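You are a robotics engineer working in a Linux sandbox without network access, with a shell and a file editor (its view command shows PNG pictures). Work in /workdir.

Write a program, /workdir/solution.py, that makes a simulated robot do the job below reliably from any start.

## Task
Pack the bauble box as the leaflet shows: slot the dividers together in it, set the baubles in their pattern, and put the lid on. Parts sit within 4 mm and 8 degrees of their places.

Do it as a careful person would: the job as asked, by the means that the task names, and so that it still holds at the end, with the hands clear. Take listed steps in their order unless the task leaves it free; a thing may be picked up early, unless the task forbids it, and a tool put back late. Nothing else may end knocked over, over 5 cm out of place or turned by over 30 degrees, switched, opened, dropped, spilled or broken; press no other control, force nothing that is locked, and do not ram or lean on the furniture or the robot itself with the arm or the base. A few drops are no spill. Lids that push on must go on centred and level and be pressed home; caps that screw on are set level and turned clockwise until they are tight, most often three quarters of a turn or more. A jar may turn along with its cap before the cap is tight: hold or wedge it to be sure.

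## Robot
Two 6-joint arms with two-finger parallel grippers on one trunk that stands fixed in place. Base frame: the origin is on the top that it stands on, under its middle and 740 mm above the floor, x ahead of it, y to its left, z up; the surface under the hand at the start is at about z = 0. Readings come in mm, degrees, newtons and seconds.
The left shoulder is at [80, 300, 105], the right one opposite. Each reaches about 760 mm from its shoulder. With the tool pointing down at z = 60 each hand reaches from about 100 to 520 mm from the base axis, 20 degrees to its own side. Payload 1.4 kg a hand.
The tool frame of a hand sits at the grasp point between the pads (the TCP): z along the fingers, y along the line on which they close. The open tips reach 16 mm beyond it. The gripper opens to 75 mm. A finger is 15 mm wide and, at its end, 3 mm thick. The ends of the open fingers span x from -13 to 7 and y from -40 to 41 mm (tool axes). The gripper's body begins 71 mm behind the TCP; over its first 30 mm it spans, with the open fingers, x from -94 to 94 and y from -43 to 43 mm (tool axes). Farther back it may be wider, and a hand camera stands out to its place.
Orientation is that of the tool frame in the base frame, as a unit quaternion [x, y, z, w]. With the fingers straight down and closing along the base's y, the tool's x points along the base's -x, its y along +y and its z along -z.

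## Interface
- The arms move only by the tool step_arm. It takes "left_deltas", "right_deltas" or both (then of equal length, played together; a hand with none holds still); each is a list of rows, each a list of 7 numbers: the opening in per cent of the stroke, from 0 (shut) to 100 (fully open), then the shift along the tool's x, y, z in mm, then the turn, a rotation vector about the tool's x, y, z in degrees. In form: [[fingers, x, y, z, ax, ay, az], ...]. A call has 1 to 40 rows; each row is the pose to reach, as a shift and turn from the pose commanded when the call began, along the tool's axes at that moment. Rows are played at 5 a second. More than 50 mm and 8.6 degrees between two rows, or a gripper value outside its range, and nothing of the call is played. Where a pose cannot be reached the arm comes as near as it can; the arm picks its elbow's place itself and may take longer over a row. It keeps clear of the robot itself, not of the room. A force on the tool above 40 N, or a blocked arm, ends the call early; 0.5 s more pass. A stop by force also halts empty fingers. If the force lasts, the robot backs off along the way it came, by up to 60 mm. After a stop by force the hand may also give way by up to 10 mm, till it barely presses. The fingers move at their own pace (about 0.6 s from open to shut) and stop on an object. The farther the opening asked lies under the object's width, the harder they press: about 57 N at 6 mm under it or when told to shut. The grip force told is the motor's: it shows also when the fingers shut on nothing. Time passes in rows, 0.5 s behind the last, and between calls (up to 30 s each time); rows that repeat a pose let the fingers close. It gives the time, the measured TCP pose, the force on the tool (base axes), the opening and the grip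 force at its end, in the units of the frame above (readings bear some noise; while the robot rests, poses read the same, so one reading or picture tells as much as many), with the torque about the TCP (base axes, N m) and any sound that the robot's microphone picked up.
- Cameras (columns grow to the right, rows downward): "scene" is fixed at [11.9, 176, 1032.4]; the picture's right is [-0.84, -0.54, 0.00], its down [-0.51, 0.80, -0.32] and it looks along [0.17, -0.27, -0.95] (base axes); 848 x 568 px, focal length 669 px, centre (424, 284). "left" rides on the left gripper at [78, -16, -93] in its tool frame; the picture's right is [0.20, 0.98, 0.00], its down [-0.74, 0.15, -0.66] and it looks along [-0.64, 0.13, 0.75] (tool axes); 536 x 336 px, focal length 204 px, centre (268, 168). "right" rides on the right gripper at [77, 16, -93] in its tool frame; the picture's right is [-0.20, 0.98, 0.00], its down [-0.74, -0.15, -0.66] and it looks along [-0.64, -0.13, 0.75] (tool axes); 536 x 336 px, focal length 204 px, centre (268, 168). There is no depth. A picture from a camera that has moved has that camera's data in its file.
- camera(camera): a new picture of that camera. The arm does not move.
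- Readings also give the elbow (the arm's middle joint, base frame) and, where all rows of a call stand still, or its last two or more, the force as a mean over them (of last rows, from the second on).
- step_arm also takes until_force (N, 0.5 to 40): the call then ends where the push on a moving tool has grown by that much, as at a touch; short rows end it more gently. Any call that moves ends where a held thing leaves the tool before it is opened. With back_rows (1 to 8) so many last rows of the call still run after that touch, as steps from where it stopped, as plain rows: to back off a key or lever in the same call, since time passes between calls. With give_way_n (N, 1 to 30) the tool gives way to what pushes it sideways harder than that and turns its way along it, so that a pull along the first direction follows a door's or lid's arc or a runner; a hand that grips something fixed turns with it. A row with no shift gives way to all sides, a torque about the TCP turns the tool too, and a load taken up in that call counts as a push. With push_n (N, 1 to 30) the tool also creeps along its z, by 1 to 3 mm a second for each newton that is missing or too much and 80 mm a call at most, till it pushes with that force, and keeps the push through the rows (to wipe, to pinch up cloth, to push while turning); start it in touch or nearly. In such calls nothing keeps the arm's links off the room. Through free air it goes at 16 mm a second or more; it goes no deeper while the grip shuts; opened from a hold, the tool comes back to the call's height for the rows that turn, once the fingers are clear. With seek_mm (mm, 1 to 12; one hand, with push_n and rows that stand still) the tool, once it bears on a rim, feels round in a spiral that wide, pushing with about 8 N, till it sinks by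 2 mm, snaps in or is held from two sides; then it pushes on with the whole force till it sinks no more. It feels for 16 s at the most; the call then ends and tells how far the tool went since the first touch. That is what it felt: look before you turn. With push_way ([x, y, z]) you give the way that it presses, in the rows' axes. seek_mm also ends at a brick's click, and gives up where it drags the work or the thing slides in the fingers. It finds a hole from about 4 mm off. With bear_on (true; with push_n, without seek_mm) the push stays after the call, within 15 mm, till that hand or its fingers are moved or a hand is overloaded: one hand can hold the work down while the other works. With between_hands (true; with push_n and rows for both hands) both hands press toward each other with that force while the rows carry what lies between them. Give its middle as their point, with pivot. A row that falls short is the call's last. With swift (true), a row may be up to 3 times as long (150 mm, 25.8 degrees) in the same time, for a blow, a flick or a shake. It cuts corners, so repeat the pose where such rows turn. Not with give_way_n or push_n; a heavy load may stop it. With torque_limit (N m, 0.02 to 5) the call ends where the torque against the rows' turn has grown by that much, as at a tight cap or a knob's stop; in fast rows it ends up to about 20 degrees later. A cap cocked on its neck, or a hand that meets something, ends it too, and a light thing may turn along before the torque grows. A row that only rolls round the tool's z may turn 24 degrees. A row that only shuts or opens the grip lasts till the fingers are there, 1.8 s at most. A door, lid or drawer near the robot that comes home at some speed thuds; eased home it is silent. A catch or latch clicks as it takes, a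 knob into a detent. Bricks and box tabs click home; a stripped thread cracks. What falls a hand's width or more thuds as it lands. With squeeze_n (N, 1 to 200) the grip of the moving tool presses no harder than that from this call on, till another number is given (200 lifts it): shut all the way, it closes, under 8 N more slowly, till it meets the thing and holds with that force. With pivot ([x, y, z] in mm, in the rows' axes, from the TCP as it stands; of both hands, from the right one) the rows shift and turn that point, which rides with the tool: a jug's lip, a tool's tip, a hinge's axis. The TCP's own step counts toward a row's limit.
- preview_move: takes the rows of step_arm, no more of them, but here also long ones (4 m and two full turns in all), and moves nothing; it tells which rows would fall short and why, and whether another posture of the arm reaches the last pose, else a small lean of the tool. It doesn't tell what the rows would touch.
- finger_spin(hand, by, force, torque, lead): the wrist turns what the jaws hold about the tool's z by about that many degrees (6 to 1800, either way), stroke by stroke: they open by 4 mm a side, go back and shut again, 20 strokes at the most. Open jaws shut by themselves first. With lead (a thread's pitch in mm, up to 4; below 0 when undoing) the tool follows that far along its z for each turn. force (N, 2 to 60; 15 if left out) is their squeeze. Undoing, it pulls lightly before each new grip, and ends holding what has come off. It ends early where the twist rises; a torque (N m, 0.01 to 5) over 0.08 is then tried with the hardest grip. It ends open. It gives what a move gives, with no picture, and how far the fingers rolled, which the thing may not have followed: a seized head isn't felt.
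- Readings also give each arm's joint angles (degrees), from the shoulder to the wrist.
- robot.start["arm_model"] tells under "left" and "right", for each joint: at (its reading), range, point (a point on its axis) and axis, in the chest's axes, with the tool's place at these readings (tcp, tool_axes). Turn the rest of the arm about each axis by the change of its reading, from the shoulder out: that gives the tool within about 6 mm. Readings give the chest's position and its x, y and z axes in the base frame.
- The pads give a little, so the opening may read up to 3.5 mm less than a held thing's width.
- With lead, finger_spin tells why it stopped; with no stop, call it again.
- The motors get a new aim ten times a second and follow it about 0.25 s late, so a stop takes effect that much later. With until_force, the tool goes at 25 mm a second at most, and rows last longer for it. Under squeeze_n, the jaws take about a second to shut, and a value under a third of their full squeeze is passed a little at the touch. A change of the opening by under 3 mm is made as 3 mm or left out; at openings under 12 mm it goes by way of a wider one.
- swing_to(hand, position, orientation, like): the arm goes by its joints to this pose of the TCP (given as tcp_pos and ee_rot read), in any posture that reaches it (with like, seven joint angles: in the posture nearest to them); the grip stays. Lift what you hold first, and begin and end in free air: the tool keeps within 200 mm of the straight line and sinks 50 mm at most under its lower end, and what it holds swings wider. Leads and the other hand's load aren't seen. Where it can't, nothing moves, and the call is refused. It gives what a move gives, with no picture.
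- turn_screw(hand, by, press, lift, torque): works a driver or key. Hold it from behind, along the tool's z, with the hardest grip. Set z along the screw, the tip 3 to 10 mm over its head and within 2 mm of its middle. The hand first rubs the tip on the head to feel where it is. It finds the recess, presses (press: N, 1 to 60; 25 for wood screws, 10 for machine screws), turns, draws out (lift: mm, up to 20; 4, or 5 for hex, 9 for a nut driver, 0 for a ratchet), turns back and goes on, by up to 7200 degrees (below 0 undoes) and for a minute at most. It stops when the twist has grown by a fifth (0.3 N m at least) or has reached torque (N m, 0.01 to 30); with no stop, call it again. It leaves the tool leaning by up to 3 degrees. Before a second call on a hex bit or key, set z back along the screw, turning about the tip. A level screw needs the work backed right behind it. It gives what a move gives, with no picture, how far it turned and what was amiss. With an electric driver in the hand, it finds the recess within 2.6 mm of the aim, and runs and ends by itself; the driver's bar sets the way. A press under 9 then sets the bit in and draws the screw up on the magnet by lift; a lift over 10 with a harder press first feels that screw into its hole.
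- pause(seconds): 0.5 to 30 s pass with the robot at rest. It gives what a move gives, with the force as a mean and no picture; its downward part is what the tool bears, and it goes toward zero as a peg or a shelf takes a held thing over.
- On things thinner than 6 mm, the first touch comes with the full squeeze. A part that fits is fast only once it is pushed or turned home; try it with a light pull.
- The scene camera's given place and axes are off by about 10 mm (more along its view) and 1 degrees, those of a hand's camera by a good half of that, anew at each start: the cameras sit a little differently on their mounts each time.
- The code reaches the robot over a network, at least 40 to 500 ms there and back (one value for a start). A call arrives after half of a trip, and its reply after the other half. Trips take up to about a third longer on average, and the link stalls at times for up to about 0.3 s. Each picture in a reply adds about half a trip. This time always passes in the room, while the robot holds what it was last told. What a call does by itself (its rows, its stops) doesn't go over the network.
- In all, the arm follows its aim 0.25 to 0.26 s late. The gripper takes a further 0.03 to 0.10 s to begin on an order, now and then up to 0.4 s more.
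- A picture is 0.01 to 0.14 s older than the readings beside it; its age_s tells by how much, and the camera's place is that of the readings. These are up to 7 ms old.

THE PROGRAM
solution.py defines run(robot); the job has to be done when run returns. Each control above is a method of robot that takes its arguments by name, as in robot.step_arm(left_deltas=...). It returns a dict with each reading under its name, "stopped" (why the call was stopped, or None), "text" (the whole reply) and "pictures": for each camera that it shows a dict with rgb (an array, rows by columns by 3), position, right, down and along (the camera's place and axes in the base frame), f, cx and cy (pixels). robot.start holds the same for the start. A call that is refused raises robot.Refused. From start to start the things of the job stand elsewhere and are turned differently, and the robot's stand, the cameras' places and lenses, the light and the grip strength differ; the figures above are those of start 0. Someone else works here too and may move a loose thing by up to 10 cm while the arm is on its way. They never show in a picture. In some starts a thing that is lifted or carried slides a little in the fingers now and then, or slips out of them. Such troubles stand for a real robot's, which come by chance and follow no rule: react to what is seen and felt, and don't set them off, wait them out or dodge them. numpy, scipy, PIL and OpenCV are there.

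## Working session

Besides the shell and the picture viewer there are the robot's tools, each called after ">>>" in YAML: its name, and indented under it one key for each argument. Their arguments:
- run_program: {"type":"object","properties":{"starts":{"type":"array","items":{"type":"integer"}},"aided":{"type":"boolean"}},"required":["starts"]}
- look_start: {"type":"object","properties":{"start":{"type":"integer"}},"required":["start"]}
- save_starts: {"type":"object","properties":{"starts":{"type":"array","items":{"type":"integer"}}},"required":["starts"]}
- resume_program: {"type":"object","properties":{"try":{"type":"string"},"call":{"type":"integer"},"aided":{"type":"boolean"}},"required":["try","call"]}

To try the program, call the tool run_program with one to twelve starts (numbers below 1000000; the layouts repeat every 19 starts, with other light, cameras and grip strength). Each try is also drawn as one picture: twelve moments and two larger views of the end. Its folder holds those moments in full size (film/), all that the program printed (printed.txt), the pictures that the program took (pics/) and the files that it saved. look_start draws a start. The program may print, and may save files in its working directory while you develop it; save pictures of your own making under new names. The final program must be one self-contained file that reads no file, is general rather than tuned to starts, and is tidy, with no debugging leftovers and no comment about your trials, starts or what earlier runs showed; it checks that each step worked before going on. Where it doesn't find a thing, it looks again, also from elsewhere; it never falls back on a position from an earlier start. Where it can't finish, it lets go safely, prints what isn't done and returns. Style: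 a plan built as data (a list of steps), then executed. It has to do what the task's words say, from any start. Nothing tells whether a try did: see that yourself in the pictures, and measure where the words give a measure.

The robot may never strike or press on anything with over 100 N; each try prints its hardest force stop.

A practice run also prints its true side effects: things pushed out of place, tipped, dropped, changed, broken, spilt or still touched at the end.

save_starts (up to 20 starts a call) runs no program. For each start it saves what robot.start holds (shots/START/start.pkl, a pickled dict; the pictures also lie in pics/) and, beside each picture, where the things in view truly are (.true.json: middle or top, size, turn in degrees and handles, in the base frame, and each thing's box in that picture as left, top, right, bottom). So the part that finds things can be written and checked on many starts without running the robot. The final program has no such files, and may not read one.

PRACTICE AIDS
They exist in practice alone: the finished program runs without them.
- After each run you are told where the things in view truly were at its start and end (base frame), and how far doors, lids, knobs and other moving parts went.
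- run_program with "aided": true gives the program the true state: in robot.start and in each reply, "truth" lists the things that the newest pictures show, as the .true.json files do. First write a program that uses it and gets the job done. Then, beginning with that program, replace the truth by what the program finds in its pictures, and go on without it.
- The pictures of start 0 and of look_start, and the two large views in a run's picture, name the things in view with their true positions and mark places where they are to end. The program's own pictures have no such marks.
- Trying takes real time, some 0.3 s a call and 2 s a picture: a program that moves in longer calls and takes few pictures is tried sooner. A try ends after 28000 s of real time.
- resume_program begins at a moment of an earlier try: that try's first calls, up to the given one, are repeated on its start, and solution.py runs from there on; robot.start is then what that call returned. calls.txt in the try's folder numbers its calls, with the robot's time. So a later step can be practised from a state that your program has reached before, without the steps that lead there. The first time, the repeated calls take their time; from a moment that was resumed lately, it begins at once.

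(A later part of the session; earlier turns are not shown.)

>>> run_program:
  starts: [100,53,42,112,103,117]
  aided: true

```text
start 100: the program ran to its end; ended at 331 s after 182 calls; force stops 0; side effects: none; picture: runs/055_start100/film.png
truly, at the start (base frame, mm): bauble box middle [352.0, 47.0, 27.0], turned 83.0 degrees; red divider middle [416.0, 294.0, 26.0], turned -91.0 degrees; red divider middle [464.0, 293.0, 26.0], turned -91.0 degrees; green divider middle [412.0, -220.0, 26.0], turned -90.0 degrees; green divider middle [460.0, -220.0, 26.0], turned -90.0 degrees; silver bauble middle [135.0, -336.0, 17.0], turned -61.0 degrees; gold bauble middle [164.0, -188.0, 21.0], turned 59.0 degrees; gold bauble middle [354.0, -284.0, 33.0], turned -90.0 degrees; red bauble middle [292.0, -220.0, 33.0], turned -90.0 degrees; red bauble middle [354.0, -156.0, 33.0], turned -90.0 degrees; red bauble middle [292.0, -284.0, 33.0], turned -90.0 degrees; red bauble middle [354.0, -220.0, 33.0], turned -90.0 degrees; window lid middle [267.0, 263.0, 37.0], turned 86.0 degrees; parts board middle [344.0, 296.0, 8.0], turned -91.0 degrees; parts board middle [340.0, -220.0, 8.0], turned -90.0 degrees; box leaflet middle [615.0, 20.0, 133.0], turned -90.0 degrees
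truly, at the end (base frame, mm): bauble box middle [351.0, 54.0, 27.0], turned 83.0 degrees; red divider middle [374.0, 52.0, 24.0], turned -97.0 degrees; red divider middle [328.0, 58.0, 24.0], turned -97.0 degrees; green divider middle [348.0, 32.0, 24.0], turned 172.0 degrees; green divider middle [354.0, 78.0, 24.0], turned 173.0 degrees; silver bauble middle [135.0, -336.0, 17.0], turned -61.0 degrees; gold bauble middle [230.0, -220.0, 33.0], turned -90.0 degrees; gold bauble middle [354.0, -284.0, 33.0], turned -90.0 degrees; gold bauble middle [292.0, -156.0, 33.0], turned -90.0 degrees; red bauble middle [292.0, -220.0, 33.0], turned -90.0 degrees; red bauble middle [354.0, -156.0, 33.0], turned -90.0 degrees; red bauble middle [292.0, -284.0, 33.0], turned -90.0 degrees; red bauble middle [354.0, -220.0, 33.0], turned -90.0 degrees; window lid middle [267.0, 263.0, 37.0], turned 86.0 degrees; box leaflet middle [615.0, 20.0, 133.0], turned -90.0 degrees; parts board middle [344.0, 296.0, 8.0], turned -91.0 degrees
Traceback (most recent call last):
  File "solution.py", line 2651, in run
    try: _run(SPY)
         ~~~~^^^^^
  File "solution.py", line 2517, in run
    stage(world)
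    ~~~~~^^^^^^^
  File "solution.py", line 2505, in work
    do(world, step)
    ~~^^^^^^^^^^^^^
  File "solution.py", line 2580, in g
    r = f(*a, **k); return r
  File "solution.py", line 2674, in do
    if step.kind is not Divider: raise SystemError('dividers done')
                                 ^^^^^^^^^^^^^^^^^^^^^^^^^^^^^^^^^^
SystemError: dividers done

end t 331.1 pics 32

start 53: the program ran to its end; ended at 1026 s after 425 calls; force stops 0; side effects: none; picture: runs/055_start53/film.png
truly, at the start (base frame, mm): bauble box middle [369.0, 133.0, 27.0], turned -171.0 degrees; red divider middle [405.0, 382.0, 26.0], turned -76.0 degrees; red divider middle [452.0, 394.0, 26.0], turned -76.0 degrees; green divider middle [422.0, -117.0, 26.0], turned -92.0 degrees; green divider middle [470.0, -119.0, 26.0], turned -92.0 degrees; silver bauble middle [148.0, -163.0, 21.0], turned -68.0 degrees; gold bauble middle [243.0, -45.0, 33.0], turned -92.0 degrees; gold bauble middle [187.0, -31.0, 21.0], turned -132.0 degrees; gold bauble middle [362.0, -178.0, 33.0], turned -92.0 degrees; gold bauble middle [305.0, -48.0, 33.0], turned -92.0 degrees; red bauble middle [367.0, -50.0, 33.0], turned -92.0 degrees; red bauble middle [329.0, -269.0, 17.0], turned 57.0 degrees; red bauble middle [399.0, -274.0, 17.0], turned -20.0 degrees; window lid middle [265.0, 344.0, 37.0], turned 33.0 degrees; parts board middle [335.0, 366.0, 8.0], turned -76.0 degrees; parts board middle [350.0, -114.0, 8.0], turned -92.0 degrees
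truly, at the end (base frame, mm): bauble box middle [448.0, -137.0, 65.0], turned 178.0 degrees; red divider middle [448.0, -160.0, 62.0], turned -2.0 degrees; red divider middle [449.0, -114.0, 62.0], turned -2.0 degrees; green divider middle [427.0, -136.0, 54.0], turned -91.0 degrees; silver bauble middle [148.0, -163.0, 21.0], turned -68.0 degrees; gold bauble middle [247.0, -45.0, 33.0], turned -92.0 degrees; gold bauble middle [187.0, -31.0, 21.0], turned -132.0 degrees; gold bauble middle [362.0, -183.0, 35.0], turned -96.0 degrees; gold bauble middle [309.0, -48.0, 33.0], turned -92.0 degrees; red bauble middle [306.0, -112.0, 33.0], turned -92.0 degrees; red bauble middle [369.0, -48.0, 34.0], turned -102.0 degrees; red bauble middle [329.0, -269.0, 17.0], turned 57.0 degrees; red bauble middle [399.0, -274.0, 17.0], turned -20.0 degrees; window lid middle [265.0, 343.0, 37.0], turned 34.0 degrees; parts board middle [335.0, 366.0, 8.0], turned -76.0 degrees; parts board middle [355.0, -114.0, 8.0], turned -92.0 degrees
green divider in the first notches: it doesn't go in
green divider in the first notches: no green divider is to be found
green divider in the first notches: no green divider is to be found
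green divider in the first notches: no green divider is to be found
green divider in the first notches: no green divider is to be found
green divider in the first notches: no green divider is to be found
green divider in the first notches: no green divider is to be found
green divider in the first notches: no green divider is to be found
Not done: green divider in the first notches; green divider in the second notches; silver bauble in the middle; gold bauble at the first side; gold bauble at the second side; gold bauble at the third side; gold bauble at the fourth side; red bauble in the first corner; red bauble in the second corner; red bauble in the third corner; red bauble in the fourth corner; pink lid on the box
end t 1026.0 pics 110

start 42: the program ran to its end; ended at 382 s after 186 calls; force stops 0; side effects: none; picture: runs/055_start42/film.png
truly, at the start (base frame, mm): bauble box middle [340.0, 195.0, 27.0], turned -63.0 degrees; red divider middle [430.0, 467.0, 26.0], turned -89.0 degrees; red divider middle [478.0, 467.0, 26.0], turned -89.0 degrees; green divider middle [421.0, -56.0, 26.0], turned -90.0 degrees; green divider middle [469.0, -56.0, 26.0], turned -90.0 degrees; silver bauble middle [144.0, 10.0, 21.0], turned 8.0 degrees; gold bauble middle [167.0, -87.0, 21.0], turned 53.0 degrees; gold bauble middle [167.0, 71.0, 21.0], turned -47.0 degrees; gold bauble middle [363.0, -121.0, 33.0], turned -90.0 degrees; gold bauble middle [301.0, 7.0, 33.0], turned -90.0 degrees; red bauble middle [423.0, 108.0, 17.0], turned 90.0 degrees; red bauble middle [363.0, 7.0, 33.0], turned -90.0 degrees; red bauble middle [301.0, -121.0, 33.0], turned -90.0 degrees; red bauble middle [363.0, -57.0, 33.0], turned -90.0 degrees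; window lid middle [274.0, 470.0, 37.0], turned -176.0 degrees; parts board middle [358.0, 466.0, 8.0], turned -89.0 degrees
truly, at the end (base frame, mm): bauble box middle [342.0, 192.0, 27.0], turned -64.0 degrees; red divider middle [364.0, 202.0, 24.0], turned 116.0 degrees; red divider middle [323.0, 181.0, 24.0], turned 116.0 degrees; green divider middle [353.0, 171.0, 24.0], turned 27.0 degrees; green divider middle [333.0, 212.0, 24.0], turned 26.0 degrees; silver bauble middle [144.0, 10.0, 21.0], turned 8.0 degrees; gold bauble middle [167.0, -87.0, 21.0], turned 53.0 degrees; gold bauble middle [167.0, 71.0, 21.0], turned -47.0 degrees; gold bauble middle [363.0, -120.0, 33.0], turned -90.0 degrees; gold bauble middle [301.0, 7.0, 33.0], turned -90.0 degrees; red bauble middle [423.0, 108.0, 17.0], turned 90.0 degrees; red bauble middle [363.0, 8.0, 33.0], turned -90.0 degrees; red bauble middle [301.0, -121.0, 33.0], turned -90.0 degrees; red bauble middle [363.0, -56.0, 33.0], turned -90.0 degrees; window lid middle [274.0, 470.0, 37.0], turned -176.0 degrees; parts board middle [358.0, 466.0, 8.0], turned -89.0 degrees
Traceback (most recent call last):
  File "solution.py", line 2651, in run
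    try: _run(SPY)
         ~~~~^^^^^
  File "solution.py", line 2517, in run
    stage(world)
    ~~~~~^^^^^^^
  File "solution.py", line 2505, in work
    do(world, step)
    ~~^^^^^^^^^^^^^
  File "solution.py", line 2580, in g
    r = f(*a, **k); return r
  File "solution.py", line 2674, in do
    if step.kind is not Divider: raise SystemError('dividers done')
                                 ^^^^^^^^^^^^^^^^^^^^^^^^^^^^^^^^^^
SystemError: dividers done

end t 381.0 pics 33

start 112: the program ran to its end; ended at 358 s after 196 calls; force stops 0; side effects: none; picture: runs/055_start112/film.png
truly, at the start (base frame, mm): bauble box middle [271.0, 139.0, 27.0], turned -17.0 degrees; red divider middle [426.0, 385.0, 26.0], turned -87.0 degrees; red divider middle [473.0, 387.0, 26.0], turned -87.0 degrees; green divider middle [412.0, -120.0, 26.0], turned -90.0 degrees; green divider middle [460.0, -120.0, 26.0], turned -90.0 degrees; silver bauble middle [173.0, -160.0, 21.0], turned -8.0 degrees; gold bauble middle [146.0, -232.0, 21.0], turned 61.0 degrees; gold bauble middle [153.0, -26.0, 21.0], turned -169.0 degrees; gold bauble middle [468.0, 34.0, 17.0], turned -154.0 degrees; gold bauble middle [292.0, -56.0, 33.0], turned -90.0 degrees; red bauble middle [325.0, 32.0, 17.0], turned -180.0 degrees; red bauble middle [354.0, -56.0, 33.0], turned -90.0 degrees; red bauble middle [379.0, -276.0, 17.0], turned -40.0 degrees; red bauble middle [354.0, -120.0, 33.0], turned -90.0 degrees; window lid middle [285.0, 461.0, 36.0], turned -131.0 degrees; parts board middle [354.0, 381.0, 8.0], turned -87.0 degrees
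truly, at the end (base frame, mm): bauble box middle [273.0, 140.0, 27.0], turned -16.0 degrees; red divider middle [279.0, 162.0, 24.0], turned 164.0 degrees; red divider middle [266.0, 118.0, 24.0], turned -16.0 degrees; green divider middle [294.0, 134.0, 24.0], turned -106.0 degrees; green divider middle [250.0, 147.0, 24.0], turned -106.0 degrees; silver bauble middle [173.0, -160.0, 21.0], turned -8.0 degrees; gold bauble middle [146.0, -232.0, 21.0], turned 61.0 degrees; gold bauble middle [153.0, -26.0, 21.0], turned -169.0 degrees; gold bauble middle [468.0, 34.0, 17.0], turned -154.0 degrees; gold bauble middle [292.0, -56.0, 33.0], turned -90.0 degrees; red bauble middle [354.0, -56.0, 33.0], turned -90.0 degrees; red bauble middle [379.0, -276.0, 17.0], turned -40.0 degrees; red bauble middle [354.0, -120.0, 33.0], turned -90.0 degrees; window lid middle [284.0, 461.0, 36.0], turned -131.0 degrees; parts board middle [352.0, 381.0, 8.0], turned -87.0 degrees; parts board middle [340.0, -120.0, 8.0], turned -90.0 degrees
Traceback (most recent call last):
  File "solution.py", line 2651, in run
    try: _run(SPY)
         ~~~~^^^^^
  File "solution.py", line 2517, in run
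    stage(world)
    ~~~~~^^^^^^^
  File "solution.py", line 2505, in work
    do(world, step)
    ~~^^^^^^^^^^^^^
  File "solution.py", line 2580, in g
    r = f(*a, **k); return r
  File "solution.py", line 2674, in do
    if step.kind is not Divider: raise SystemError('dividers done')
                                 ^^^^^^^^^^^^^^^^^^^^^^^^^^^^^^^^^^
SystemError: dividers done

end t 357.6 pics 36

start 103: the program ran to its end; ended at 371 s after 187 calls; force stops 0; side effects: none; picture: runs/055_start103/film.png
truly, at the start (base frame, mm): bauble box middle [350.0, 145.0, 27.0], turned -93.0 degrees; red divider middle [407.0, 364.0, 26.0], turned -93.0 degrees; red divider middle [455.0, 361.0, 26.0], turned -93.0 degrees; green divider middle [412.0, -120.0, 26.0], turned -90.0 degrees; green divider middle [460.0, -120.0, 26.0], turned -90.0 degrees; silver bauble middle [164.0, -152.0, 21.0], turned -4.0 degrees; gold bauble middle [135.0, -7.0, 21.0], turned -165.0 degrees; gold bauble middle [166.0, -81.0, 21.0], turned -167.0 degrees; gold bauble middle [354.0, -184.0, 33.0], turned -90.0 degrees; gold bauble middle [292.0, -56.0, 33.0], turned -90.0 degrees; red bauble middle [292.0, -120.0, 33.0], turned -90.0 degrees; red bauble middle [354.0, -56.0, 33.0], turned -90.0 degrees; red bauble middle [292.0, -184.0, 33.0], turned -90.0 degrees; red bauble middle [354.0, -120.0, 33.0], turned -90.0 degrees; window lid middle [267.0, 396.0, 37.0], turned -150.0 degrees; parts board middle [335.0, 368.0, 8.0], turned -93.0 degrees
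truly, at the end (base frame, mm): bauble box middle [263.0, 121.0, 27.0], turned -92.0 degrees; red divider middle [285.0, 120.0, 24.0], turned 88.0 degrees; red divider middle [240.0, 123.0, 24.0], turned 88.0 degrees; green divider middle [262.0, 99.0, 24.0], turned 176.0 degrees; green divider middle [263.0, 145.0, 24.0], turned 176.0 degrees; silver bauble middle [164.0, -152.0, 21.0], turned -4.0 degrees; gold bauble middle [135.0, -7.0, 21.0], turned -165.0 degrees; gold bauble middle [166.0, -81.0, 21.0], turned -167.0 degrees; gold bauble middle [355.0, -184.0, 33.0], turned -90.0 degrees; red bauble middle [293.0, -120.0, 33.0], turned -90.0 degrees; red bauble middle [355.0, -56.0, 33.0], turned -90.0 degrees; red bauble middle [293.0, -184.0, 33.0], turned -90.0 degrees; red bauble middle [355.0, -120.0, 33.0], turned -90.0 degrees; window lid middle [268.0, 396.0, 37.0], turned -150.0 degrees; parts board middle [335.0, 368.0, 8.0], turned -93.0 degrees; parts board middle [341.0, -120.0, 8.0], turned -90.0 degrees
Traceback (most recent call last):
  File "solution.py", line 2651, in run
    try: _run(SPY)
         ~~~~^^^^^
  File "solution.py", line 2517, in run
    stage(world)
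    ~~~~~^^^^^^^
  File "solution.py", line 2505, in work
    do(world, step)
    ~~^^^^^^^^^^^^^
  File "solution.py", line 2580, in g
    r = f(*a, **k); return r
  File "solution.py", line 2674, in do
    if step.kind is not Divider: raise SystemError('dividers done')
                                 ^^^^^^^^^^^^^^^^^^^^^^^^^^^^^^^^^^
SystemError: dividers done

end t 370.5 pics 37

start 117: the program ran to its end; ended at 377 s after 219 calls; force stops 0; side effects: none; picture: runs/055_start117/film.png
truly, at the start (base frame, mm): bauble box middle [392.0, 55.0, 27.0], turned -60.0 degrees; red divider middle [395.0, 301.0, 26.0], turned -92.0 degrees; red divider middle [443.0, 300.0, 26.0], turned -92.0 degrees; green divider middle [432.0, -168.0, 26.0], turned -89.0 degrees; green divider middle [480.0, -167.0, 26.0], turned -89.0 degrees; silver bauble middle [152.0, -143.0, 21.0], turned 68.0 degrees; gold bauble middle [140.0, -64.0, 21.0], turned 49.0 degrees; gold bauble middle [139.0, -242.0, 21.0], turned 15.0 degrees; gold bauble middle [375.0, -233.0, 33.0], turned -89.0 degrees; gold bauble middle [311.0, -106.0, 33.0], turned -89.0 degrees; red bauble middle [312.0, -170.0, 33.0], turned -89.0 degrees; red bauble middle [373.0, -105.0, 33.0], turned -89.0 degrees; red bauble middle [313.0, -234.0, 33.0], turned -89.0 degrees; red bauble middle [459.0, -322.0, 17.0], turned -148.0 degrees; window lid middle [277.0, 398.0, 37.0], turned -132.0 degrees; parts board middle [323.0, 303.0, 8.0], turned -92.0 degrees
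truly, at the end (base frame, mm): bauble box middle [396.0, 61.0, 27.0], turned -59.0 degrees; red divider middle [416.0, 73.0, 24.0], turned -59.0 degrees; red divider middle [377.0, 49.0, 24.0], turned 121.0 degrees; green divider middle [408.0, 41.0, 24.0], turned -149.0 degrees; green divider middle [385.0, 81.0, 24.0], turned -149.0 degrees; silver bauble middle [152.0, -143.0, 21.0], turned 68.0 degrees; gold bauble middle [140.0, -64.0, 21.0], turned 49.0 degrees; gold bauble middle [139.0, -242.0, 21.0], turned 15.0 degrees; gold bauble middle [311.0, -106.0, 33.0], turned -89.0 degrees; red bauble middle [312.0, -170.0, 33.0], turned -89.0 degrees; red bauble middle [373.0, -105.0, 33.0], turned -89.0 degrees; red bauble middle [314.0, -234.0, 33.0], turned -89.0 degrees; red bauble middle [459.0, -322.0, 17.0], turned -148.0 degrees; window lid middle [277.0, 398.0, 37.0], turned -132.0 degrees; box leaflet middle [615.0, 70.0, 133.0], turned -90.0 degrees; parts board middle [361.0, -169.0, 8.0], turned -89.0 degrees
Traceback (most recent call last):
  File "solution.py", line 2651, in run
    try: _run(SPY)
         ~~~~^^^^^
  File "solution.py", line 2517, in run
    stage(world)
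    ~~~~~^^^^^^^
  File "solution.py", line 2505, in work
    do(world, step)
    ~~^^^^^^^^^^^^^
  File "solution.py", line 2580, in g
    r = f(*a, **k); return r
  File "solution.py", line 2674, in do
    if step.kind is not Divider: raise SystemError('dividers done')
                                 ^^^^^^^^^^^^^^^^^^^^^^^^^^^^^^^^^^
SystemError: dividers done

end t 376.2 pics 34
```

```bash
cd /workdir; for s in 100 53 42 112 103 117; do echo "== $s"; grep -E "INJ|hook|line (slide|wiggle|come)|press|stays|sits|STEP|PRINT|slide_home" runs/055_start$s/dev.txt | sed -E 's/^ *[0-9.]+ #([0-9]+) p[0-9]+ +/\1 /; s/\] \[[^]]*\] F/] F/' | cut -c1-110 | head -64 | awk '/line/{print $1,$3,$5,$0 ~ /miss/ ? gensub(/.*miss \[([^]]*)\].*/,"\\1","g") : ""; next}{print}'; done
```

```text
== 100
37 INJ cock -4.5
41 hook True
44 slide_home 48 -0.5 -0.1 17.3
45 wiggle 48 -1.4  0.2 15.8
46 wiggle 48 -0.5  0.7 15.2
47 wiggle 48 -0.5  0.2 14.7
47 slide_home False
47 INJ height 24.7 False
48 stays True
59 press [375.3  58.4  59.8] after [376.2  58.5  61.5]
62 sits True [376.5  46.8   3.4] SLOT| est-true [0.3 1.1 0. ] tilt 0/0 dyaw 0.0
62 STEP red divider in the first guides None
73 INJ cock 4.5
79 hook True
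82 slide_home 48 -0.1  0.2 16.5
83 wiggle 48 -0.2 -0.3 15.3
84 wiggle 48 -0.1 -0.9 14.4
85 wiggle 48 -0.6 -2.3 13.3
85 slide_home False
85 INJ height 23.3 False
86 stays True
97 press [331.2  63.4  59.4] after [331.6  63.7  60.9]
100 sits True [329.5  55.5   4.9] SLOT| est-true [-0.3 -0.1  0. ] tilt 0/0 dyaw 0.0
100 STEP red divider in the second guides None
112 INJ cock -4.5
117 hook True
123 slide_home 67 -0.7 -0.3  4.8
124 wiggle 67 -0.9  0.2  4.4
125 wiggle 67 -0.6  0.7  3.9
126 slide_home 48 -0.3  0.6 19.4
127 wiggle 48  0.1  1.3 18. 
128 wiggle 48 -0.2  1.7 17.3
129 wiggle 48 -0.1  2.2 16.5
129 slide_home False
129 INJ height 26.5 False
130 stays True
139 press [337.4  21.2  32.2] after [335.5  19.3  25.9]
142 sits True [349.   30.2   6.4] SLOT| est-true [-0.3 -0.3  0. ] tilt 0/2 dyaw 0.0
142 STEP green divider in the first notches None
153 INJ cock 4.5
154 slide_home 104 -1.4 -0.7 -5.6
157 hook True
164 slide_home 49 -0.4  0.3 16.3
165 wiggle 49  0.2  1.3 15.2
166 wiggle 49  0.5  1.9 13.8
167 wiggle 49  0.9  1.9 12.4
167 slide_home False
167 INJ height 22.4 False
168 stays True
179 press [350.3  76.1  59.9] after [351.1  76.5  61.5]
182 sits True [356.3  79.2   5.6] SLOT| est-true [-0.1 -0.7  0. ] tilt 0/0 dyaw 0.0
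182 STEP green divider in the second notches None
182 STEP silver bauble in the middle EXC
182 PRINT Traceback (most recent call last):
== 53
55 INJ cock 6.5
62 slide_home 81 -0.1  0.2  4.7
62 hook False
67 slide_home 81 -0.8  0.4  9.3
67 hook False
67 INJ height 52.3 False
70 INJ cock 6.5
74 hook True
79 slide_home 67 -0.2  0.1  7. 
80 wiggle 67 0.1 0.  7.1
81 wiggle 67  0.6 -0.2  6.8
82 wiggle 67 -0.3 -0.3  6.8
82 slide_home False
82 INJ height 35.8 False
83 stays True
97 press [352.6 108.6  59.5] after [352.8 108.1  61. ]
100 sits True [361.  108.3   3.3] SLOT| est-true [-0.1 -0.3  0. ] tilt 0/0 dyaw 0.0
100 STEP red divider in the first guides None
112 INJ cock -6.5
119 hook True
125 slide_home 67 -0.  -0.6  5.1
126 wiggle 67 -0.2 -0.2  5.1
127 wiggle 67  0.5 -0.4  4.8
128 wiggle 67  2.3 -0.5  5. 
128 slide_home False
128 INJ height 34.0 False
129 stays True
140 press [343.2 153.7  59.8] after [343.6 153.5  61.4]
143 sits True [358.5 156.2   4. ] SLOT| est-true [-0.3  0.3  0. ] tilt 0/0 dyaw 0.0
143 STEP red divider in the second guides None
157 INJ cock -6.5
158 slide_home 100  1.  -0.8 -4.4
164 hook True
170 slide_home 66 0.6 0.3 8.9
171 wiggle 66 1.3 1.2 8.5
172 wiggle 66 1.6 2.2 8.9
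173 wiggle 66 1.7 1.6 8.6
173 slide_home False
173 INJ height 37.6 False
179 slide_home 60  1.3  0.8 30. 
184 slide_home 47 -0.2  1.2 41.2
185 wiggle 47 -0.8  2.  32.6
186 wiggle 47 -0.7  2.6 32. 
187 wiggle 47 -0.6  2.6 31.8
187 slide_home False
188 slide_home 60 -1.4  2.1 20. 
193 slide_home 47 -1.5  2.1 31.1
194 wiggle 47 -1.7  2.6 31.5
195 wiggle 47 -1.6  2.6 31.5
196 wiggle 47 -1.9  2.6 31.7
196 slide_home False
197 slide_home 60  0.4  2.3 19.4
202 slide_home 47  0.8  2.2 30.9
203 wiggle 47  0.8  2.2 31.2
204 wiggle 47  0.   3.1 31.3
205 wiggle 47 -0.1  3.2 31.4
205 slide_home False
206 slide_home 60 -1.   2.7 19.8
211 slide_home 47 -0.5  2.8 30.8
212 wiggle 47 -0.5  2.9 31.2
213 wiggle 47 -0.3  3.2 31.4
214 wiggle 47 -0.4  3.4 31.5
214 slide_home False
215 slide_home 60 -2.5  3.1 19. 
== 42
35 INJ cock 4.5
41 hook True
43 slide_home 67 -0.1 -0.1  3.5
44 slide_home 48 -0.4  0.2 15.7
45 wiggle 48 -0.5 -0.6 13.7
46 wiggle 48  0.3 -0.1 12.2
47 wiggle 48  0.4 -0.8 10.9
47 slide_home False
47 INJ height 20.9 False
48 stays True
59 press [354.8 217.5  59.7] after [355.1 217.6  60.9]
62 sits True [360.  208.4   2.8] SLOT| est-true [-0.1  0.7  0. ] tilt 0/0 dyaw 0.0
62 STEP red divider in the first guides None
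76 INJ cock -4.5
79 hook True
81 slide_home 68  0.  -0.1  3.7
82 slide_home 49  0.1 -0.  18.2
83 wiggle 49  0.5  0.  16.3
84 wiggle 49  0.3 -0.8 14.7
85 wiggle 49  0.5 -1.  13. 
85 slide_home False
85 INJ height 23.0 False
86 stays True
97 press [310.2 199.1  60.2] after [310.9 199.5  61.2]
100 sits True [317.5 188.3   3.7] SLOT| est-true [0.1 0.3 0. ] tilt 0/0 dyaw 0.0
100 STEP red divider in the second guides None
112 INJ cock 4.5
118 slide_home 90 -1.3  0.3  4. 
119 slide_home 80 0.8 0.4 5.4
119 hook False
124 hook True
127 slide_home 47  1.2 -0.3 12.7
128 wiggle 47  3.6 -1.4 10.8
129 wiggle 47  5.3 -2.3  9.5
130 wiggle 47  6.1 -2.8  8.4
130 slide_home False
130 INJ height 18.4 False
131 stays True
141 press [331.8 180.   39. ] after [332.  180.6  38.5]
144 sits True [349.4 171.6   3.4] SLOT| est-true [-0.7 -0.1  0. ] tilt 0/0 dyaw -0.0
144 STEP green divider in the first notches None
157 INJ cock -4.5
164 hook True
166 slide_home 64 0.6 0.1 4.3
167 wiggle 64  1.4 -0.8  3.9
168 slide_home 45 10.  -3.1 19.8
169 wiggle 45  8.2 -2.8 16.4
170 wiggle 45  5.5 -1.9 11.9
171 wiggle 45  3.9 -1.5  7.3
171 slide_home False
171 INJ height 17.3 False
172 stays True
179 come_down 56  2.4 -0.5  4.5
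183 press [332.7 212.8  59.5] after [333.6 213.5  60.9]
186 sits True [330.9 213.9   3.9] SLOT| est-true [-1.3  1.1  0. ] tilt 0/0 dyaw 0.0
186 STEP green divider in the second notches None
186 STEP silver bauble in the middle EXC
186 PRINT Traceback (most recent call last):
== 112
47 INJ cock -4.5
50 hook True
53 slide_home 48  1.  -0.6 15.9
54 wiggle 48  1.2 -0.9 14.3
55 wiggle 48  1.3 -1.2 12.6
56 wiggle 48  0.8 -0.7 11.8
56 slide_home False
56 INJ height 21.8 False
57 stays True
69 press [262.4 167.5  61.1] after [262.3 166.9  61.4]
72 sits True [278.2 161.7   3.3] SLOT| est-true [0.9 0.5 0. ] tilt 0/0 dyaw 0.0
72 STEP red divider in the first guides None
77 come_down 59 2.6 0.2 3.8
84 INJ cock 4.5
91 hook True
97 slide_home 68  1.  -0.4  3.7
98 slide_home 49  0.1 -0.8 14.3
99 wiggle 49  0.9 -1.4 12.5
100 wiggle 49  1.7 -1.6 10.5
101 wiggle 49  1.8 -2.7  9.3
101 slide_home False
101 INJ height 19.3 False
102 stays True
114 press [244.4 128.2  47.8] after [242.8 129.6  45.1]
117 sits True [263.2 115.    4.3] SLOT| est-true [ 0.1 -0.5  0. ] tilt 0/0 dyaw 0.0
117 STEP red divider in the second guides None
129 INJ cock -4.5
133 slide_home 82 1.4 0.3 4.4
133 hook False
138 hook True
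140 slide_home 68  0.  -1.   3.8
141 slide_home 49 -0.4 -0.8 19.9
142 wiggle 49  0.4  0.4 18.5
143 wiggle 49  0.3  1.4 18.5
144 wiggle 49  1.   2.2 17.9
144 slide_home False
144 INJ height 27.9 False
145 stays True
152 come_down 60  0.2  0.1 11.9
154 press [290.2 121.1  60.3] after [289.9 121.3  61.2]
157 sits True [294.6 132.6   1.8] SLOT| est-true [ 1.5 -0.9  0. ] tilt 0/0 dyaw -1.0
157 STEP green divider in the first notches None
169 INJ cock 4.5
174 hook True
177 slide_home 47 -0.8 -0.6 13.9
178 wiggle 47  0.2  1.6 13. 
179 wiggle 47  0.6  2.7 11.9
180 wiggle 47  0.5  3.8 10. 
180 slide_home False
180 INJ height 20.0 False
181 stays True
193 press [248.7 140.3  59.4] after [248.8 141.   61.1]
196 sits True [250.3 146.7   3.2] SLOT| est-true [ 0.4 -0.5  0. ] tilt 0/0 dyaw -0.0
196 STEP green divider in the second notches None
196 STEP silver bauble in the middle EXC
196 PRINT Traceback (most recent call last):
== 103
48 INJ cock -4.5
51 hook True
54 slide_home 48 -0.  -0.2 14.4
55 wiggle 48 -0.3 -0.4 12.7
56 wiggle 48  0.2  0.2 11.7
57 wiggle 48 -0.4 -0.3 10.9
57 slide_home False
57 INJ height 20.9 False
58 stays True
69 press [283.4 126.8  59.6] after [284.2 127.   60.6]
72 sits True [283.2 117.1   2.3] SLOT| est-true [1.5 0.2 0. ] tilt 0/0 dyaw 0.0
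72 STEP red divider in the first guides None
85 INJ cock 4.5
88 hook True
90 slide_home 67 -0.   0.2  3.7
91 slide_home 48 -0.6 -0.  15.2
92 wiggle 48 -0.7 -0.7 13.6
93 wiggle 48  0.4 -1.  11.8
94 wiggle 48  1.7 -1.9 10.1
94 slide_home False
94 INJ height 20.1 False
95 stays True
105 press [230.9 137.3  46.9] after [229.7 138.7  44.1]
108 sits True [238.9 121.2   4. ] SLOT| est-true [-0.5 -1.2  0. ] tilt 0/0 dyaw 0.0
108 STEP red divider in the second guides None
121 INJ cock -4.5
122 slide_home 103 -0.5 -0.5 -4. 
126 hook True
131 slide_home 68 0.1 0.4 3.8
132 slide_home 49 -0.5 -0.1 20.2
133 wiggle 49 -0.4  0.5 19.3
134 wiggle 49 -0.6  0.7 18.8
135 wiggle 49  0.2  1.5 17.5
135 slide_home False
135 INJ height 27.5 False
136 stays True
144 come_down 60 -0.4 -0.1 11.1
146 press [249.3  86.3  41.7] after [249.1  85.7  40.1]
149 sits True [261.4  95.6   4.4] SLOT| est-true [ 0.2 -1.5  0. ] tilt 0/1 dyaw 2.0
149 STEP green divider in the first notches None
162 INJ cock 4.5
165 slide_home 82 -0.6 -0.2  3.5
165 hook True
168 slide_home 49 -0.4 -0.  16.1
169 wiggle 49  0.   0.2 16. 
170 wiggle 49 -0.3  1.4 15.1
171 wiggle 49  1.   1.1 13.3
171 slide_home False
171 INJ height 23.3 False
172 stays True
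184 press [255.9 140.9  59.6] after [256.1 140.5  61.8]
187 sits True [263.4 143.4   3.4] SLOT| est-true [ 0.8 -0.5  0. ] tilt 0/0 dyaw 2.0
187 STEP green divider in the second notches None
187 STEP silver bauble in the middle EXC
187 PRINT Traceback (most recent call last):
== 117
39 INJ cock 4.5
46 hook True
52 slide_home 68 -0.9  0.7  4.4
54 slide_home 49 -0.8  0.6 14.1
55 wiggle 49  1.3 -1.6 11.2
56 wiggle 49  2.1 -1.4 10.6
57 wiggle 49  2.6 -1.6  9.7
57 slide_home False
57 INJ height 19.7 False
58 stays True
72 press [404.1  80.6  61.1] after [405.2  80.2  61.2]
75 sits True [414.2  67.    3.2] SLOT| est-true [ 0.4 -0.2  0. ] tilt 0/0 dyaw 0.0
75 STEP red divider in the first guides None
86 INJ cock -4.5
89 hook True
92 slide_home 48 -0.3  0.3 18.4
93 wiggle 48  0.7  0.8 17. 
94 wiggle 48  0.4  0.  16. 
95 wiggle 48 -0.3 -0.2 15.3
95 slide_home False
95 INJ height 25.3 False
96 stays True
107 press [365.   56.4  60.5] after [365.4  55.8  60.9]
110 sits True [373.2  42.6   4. ] SLOT| est-true [ 0.6 -0.7  0. ] tilt 0/0 dyaw -0.0
110 STEP red divider in the second guides None
127 INJ cock 4.5
128 slide_home 102  0.9 -0.2 -7. 
134 hook True
139 slide_home 48  0.3 -0.4 13.3
140 wiggle 48  0.4  0.3 10.6
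141 wiggle 48  1.6  1.2 10. 
142 wiggle 48 2.2 1.7 8.9
142 slide_home False
142 INJ height 18.9 False
143 stays True
149 come_down 85  1.2 -0.8 -4.6
152 come_down 59 -0.3 -0.1  3.7
156 press [400.5  30.5  60.5] after [400.7  31.3  62.9]
159 sits True [410.3  39.5   4.5] SLOT| est-true [-0.2 -0.4  0. ] tilt 0/0 dyaw -0.0
159 STEP green divider in the first notches None
172 INJ cock -4.5
173 slide_home 102  0.  -2.1 -3.6
178 slide_home 82 -0.3  0.8  4.5
178 hook False
185 slide_home 82 -0.1  1.9  4.3
185 hook False
185 INJ height 47.3 False
188 INJ cock -4.5
192 slide_home 82 0.2 1.1 4.2
192 hook False
196 hook True
199 slide_home 49 -0.5 -0.  19.5
200 wiggle 49  0.5  1.4 18.5
201 wiggle 49  1.2  2.4 17.5
202 wiggle 49  0.8  3.7 17.3
202 slide_home False
202 INJ height 27.3 False
203 stays True
216 press [380.   74.9  60.3] after [380.8  75.3  62.8]
219 sits True [383.   83.1   2.8] SLOT| est-true [-1.1  0.1  0. ] tilt 0/0 dyaw 0.0
219 STEP green divider in the second notches None
219 STEP silver bauble in the middle EXC
219 PRINT Traceback (most recent call last):
```

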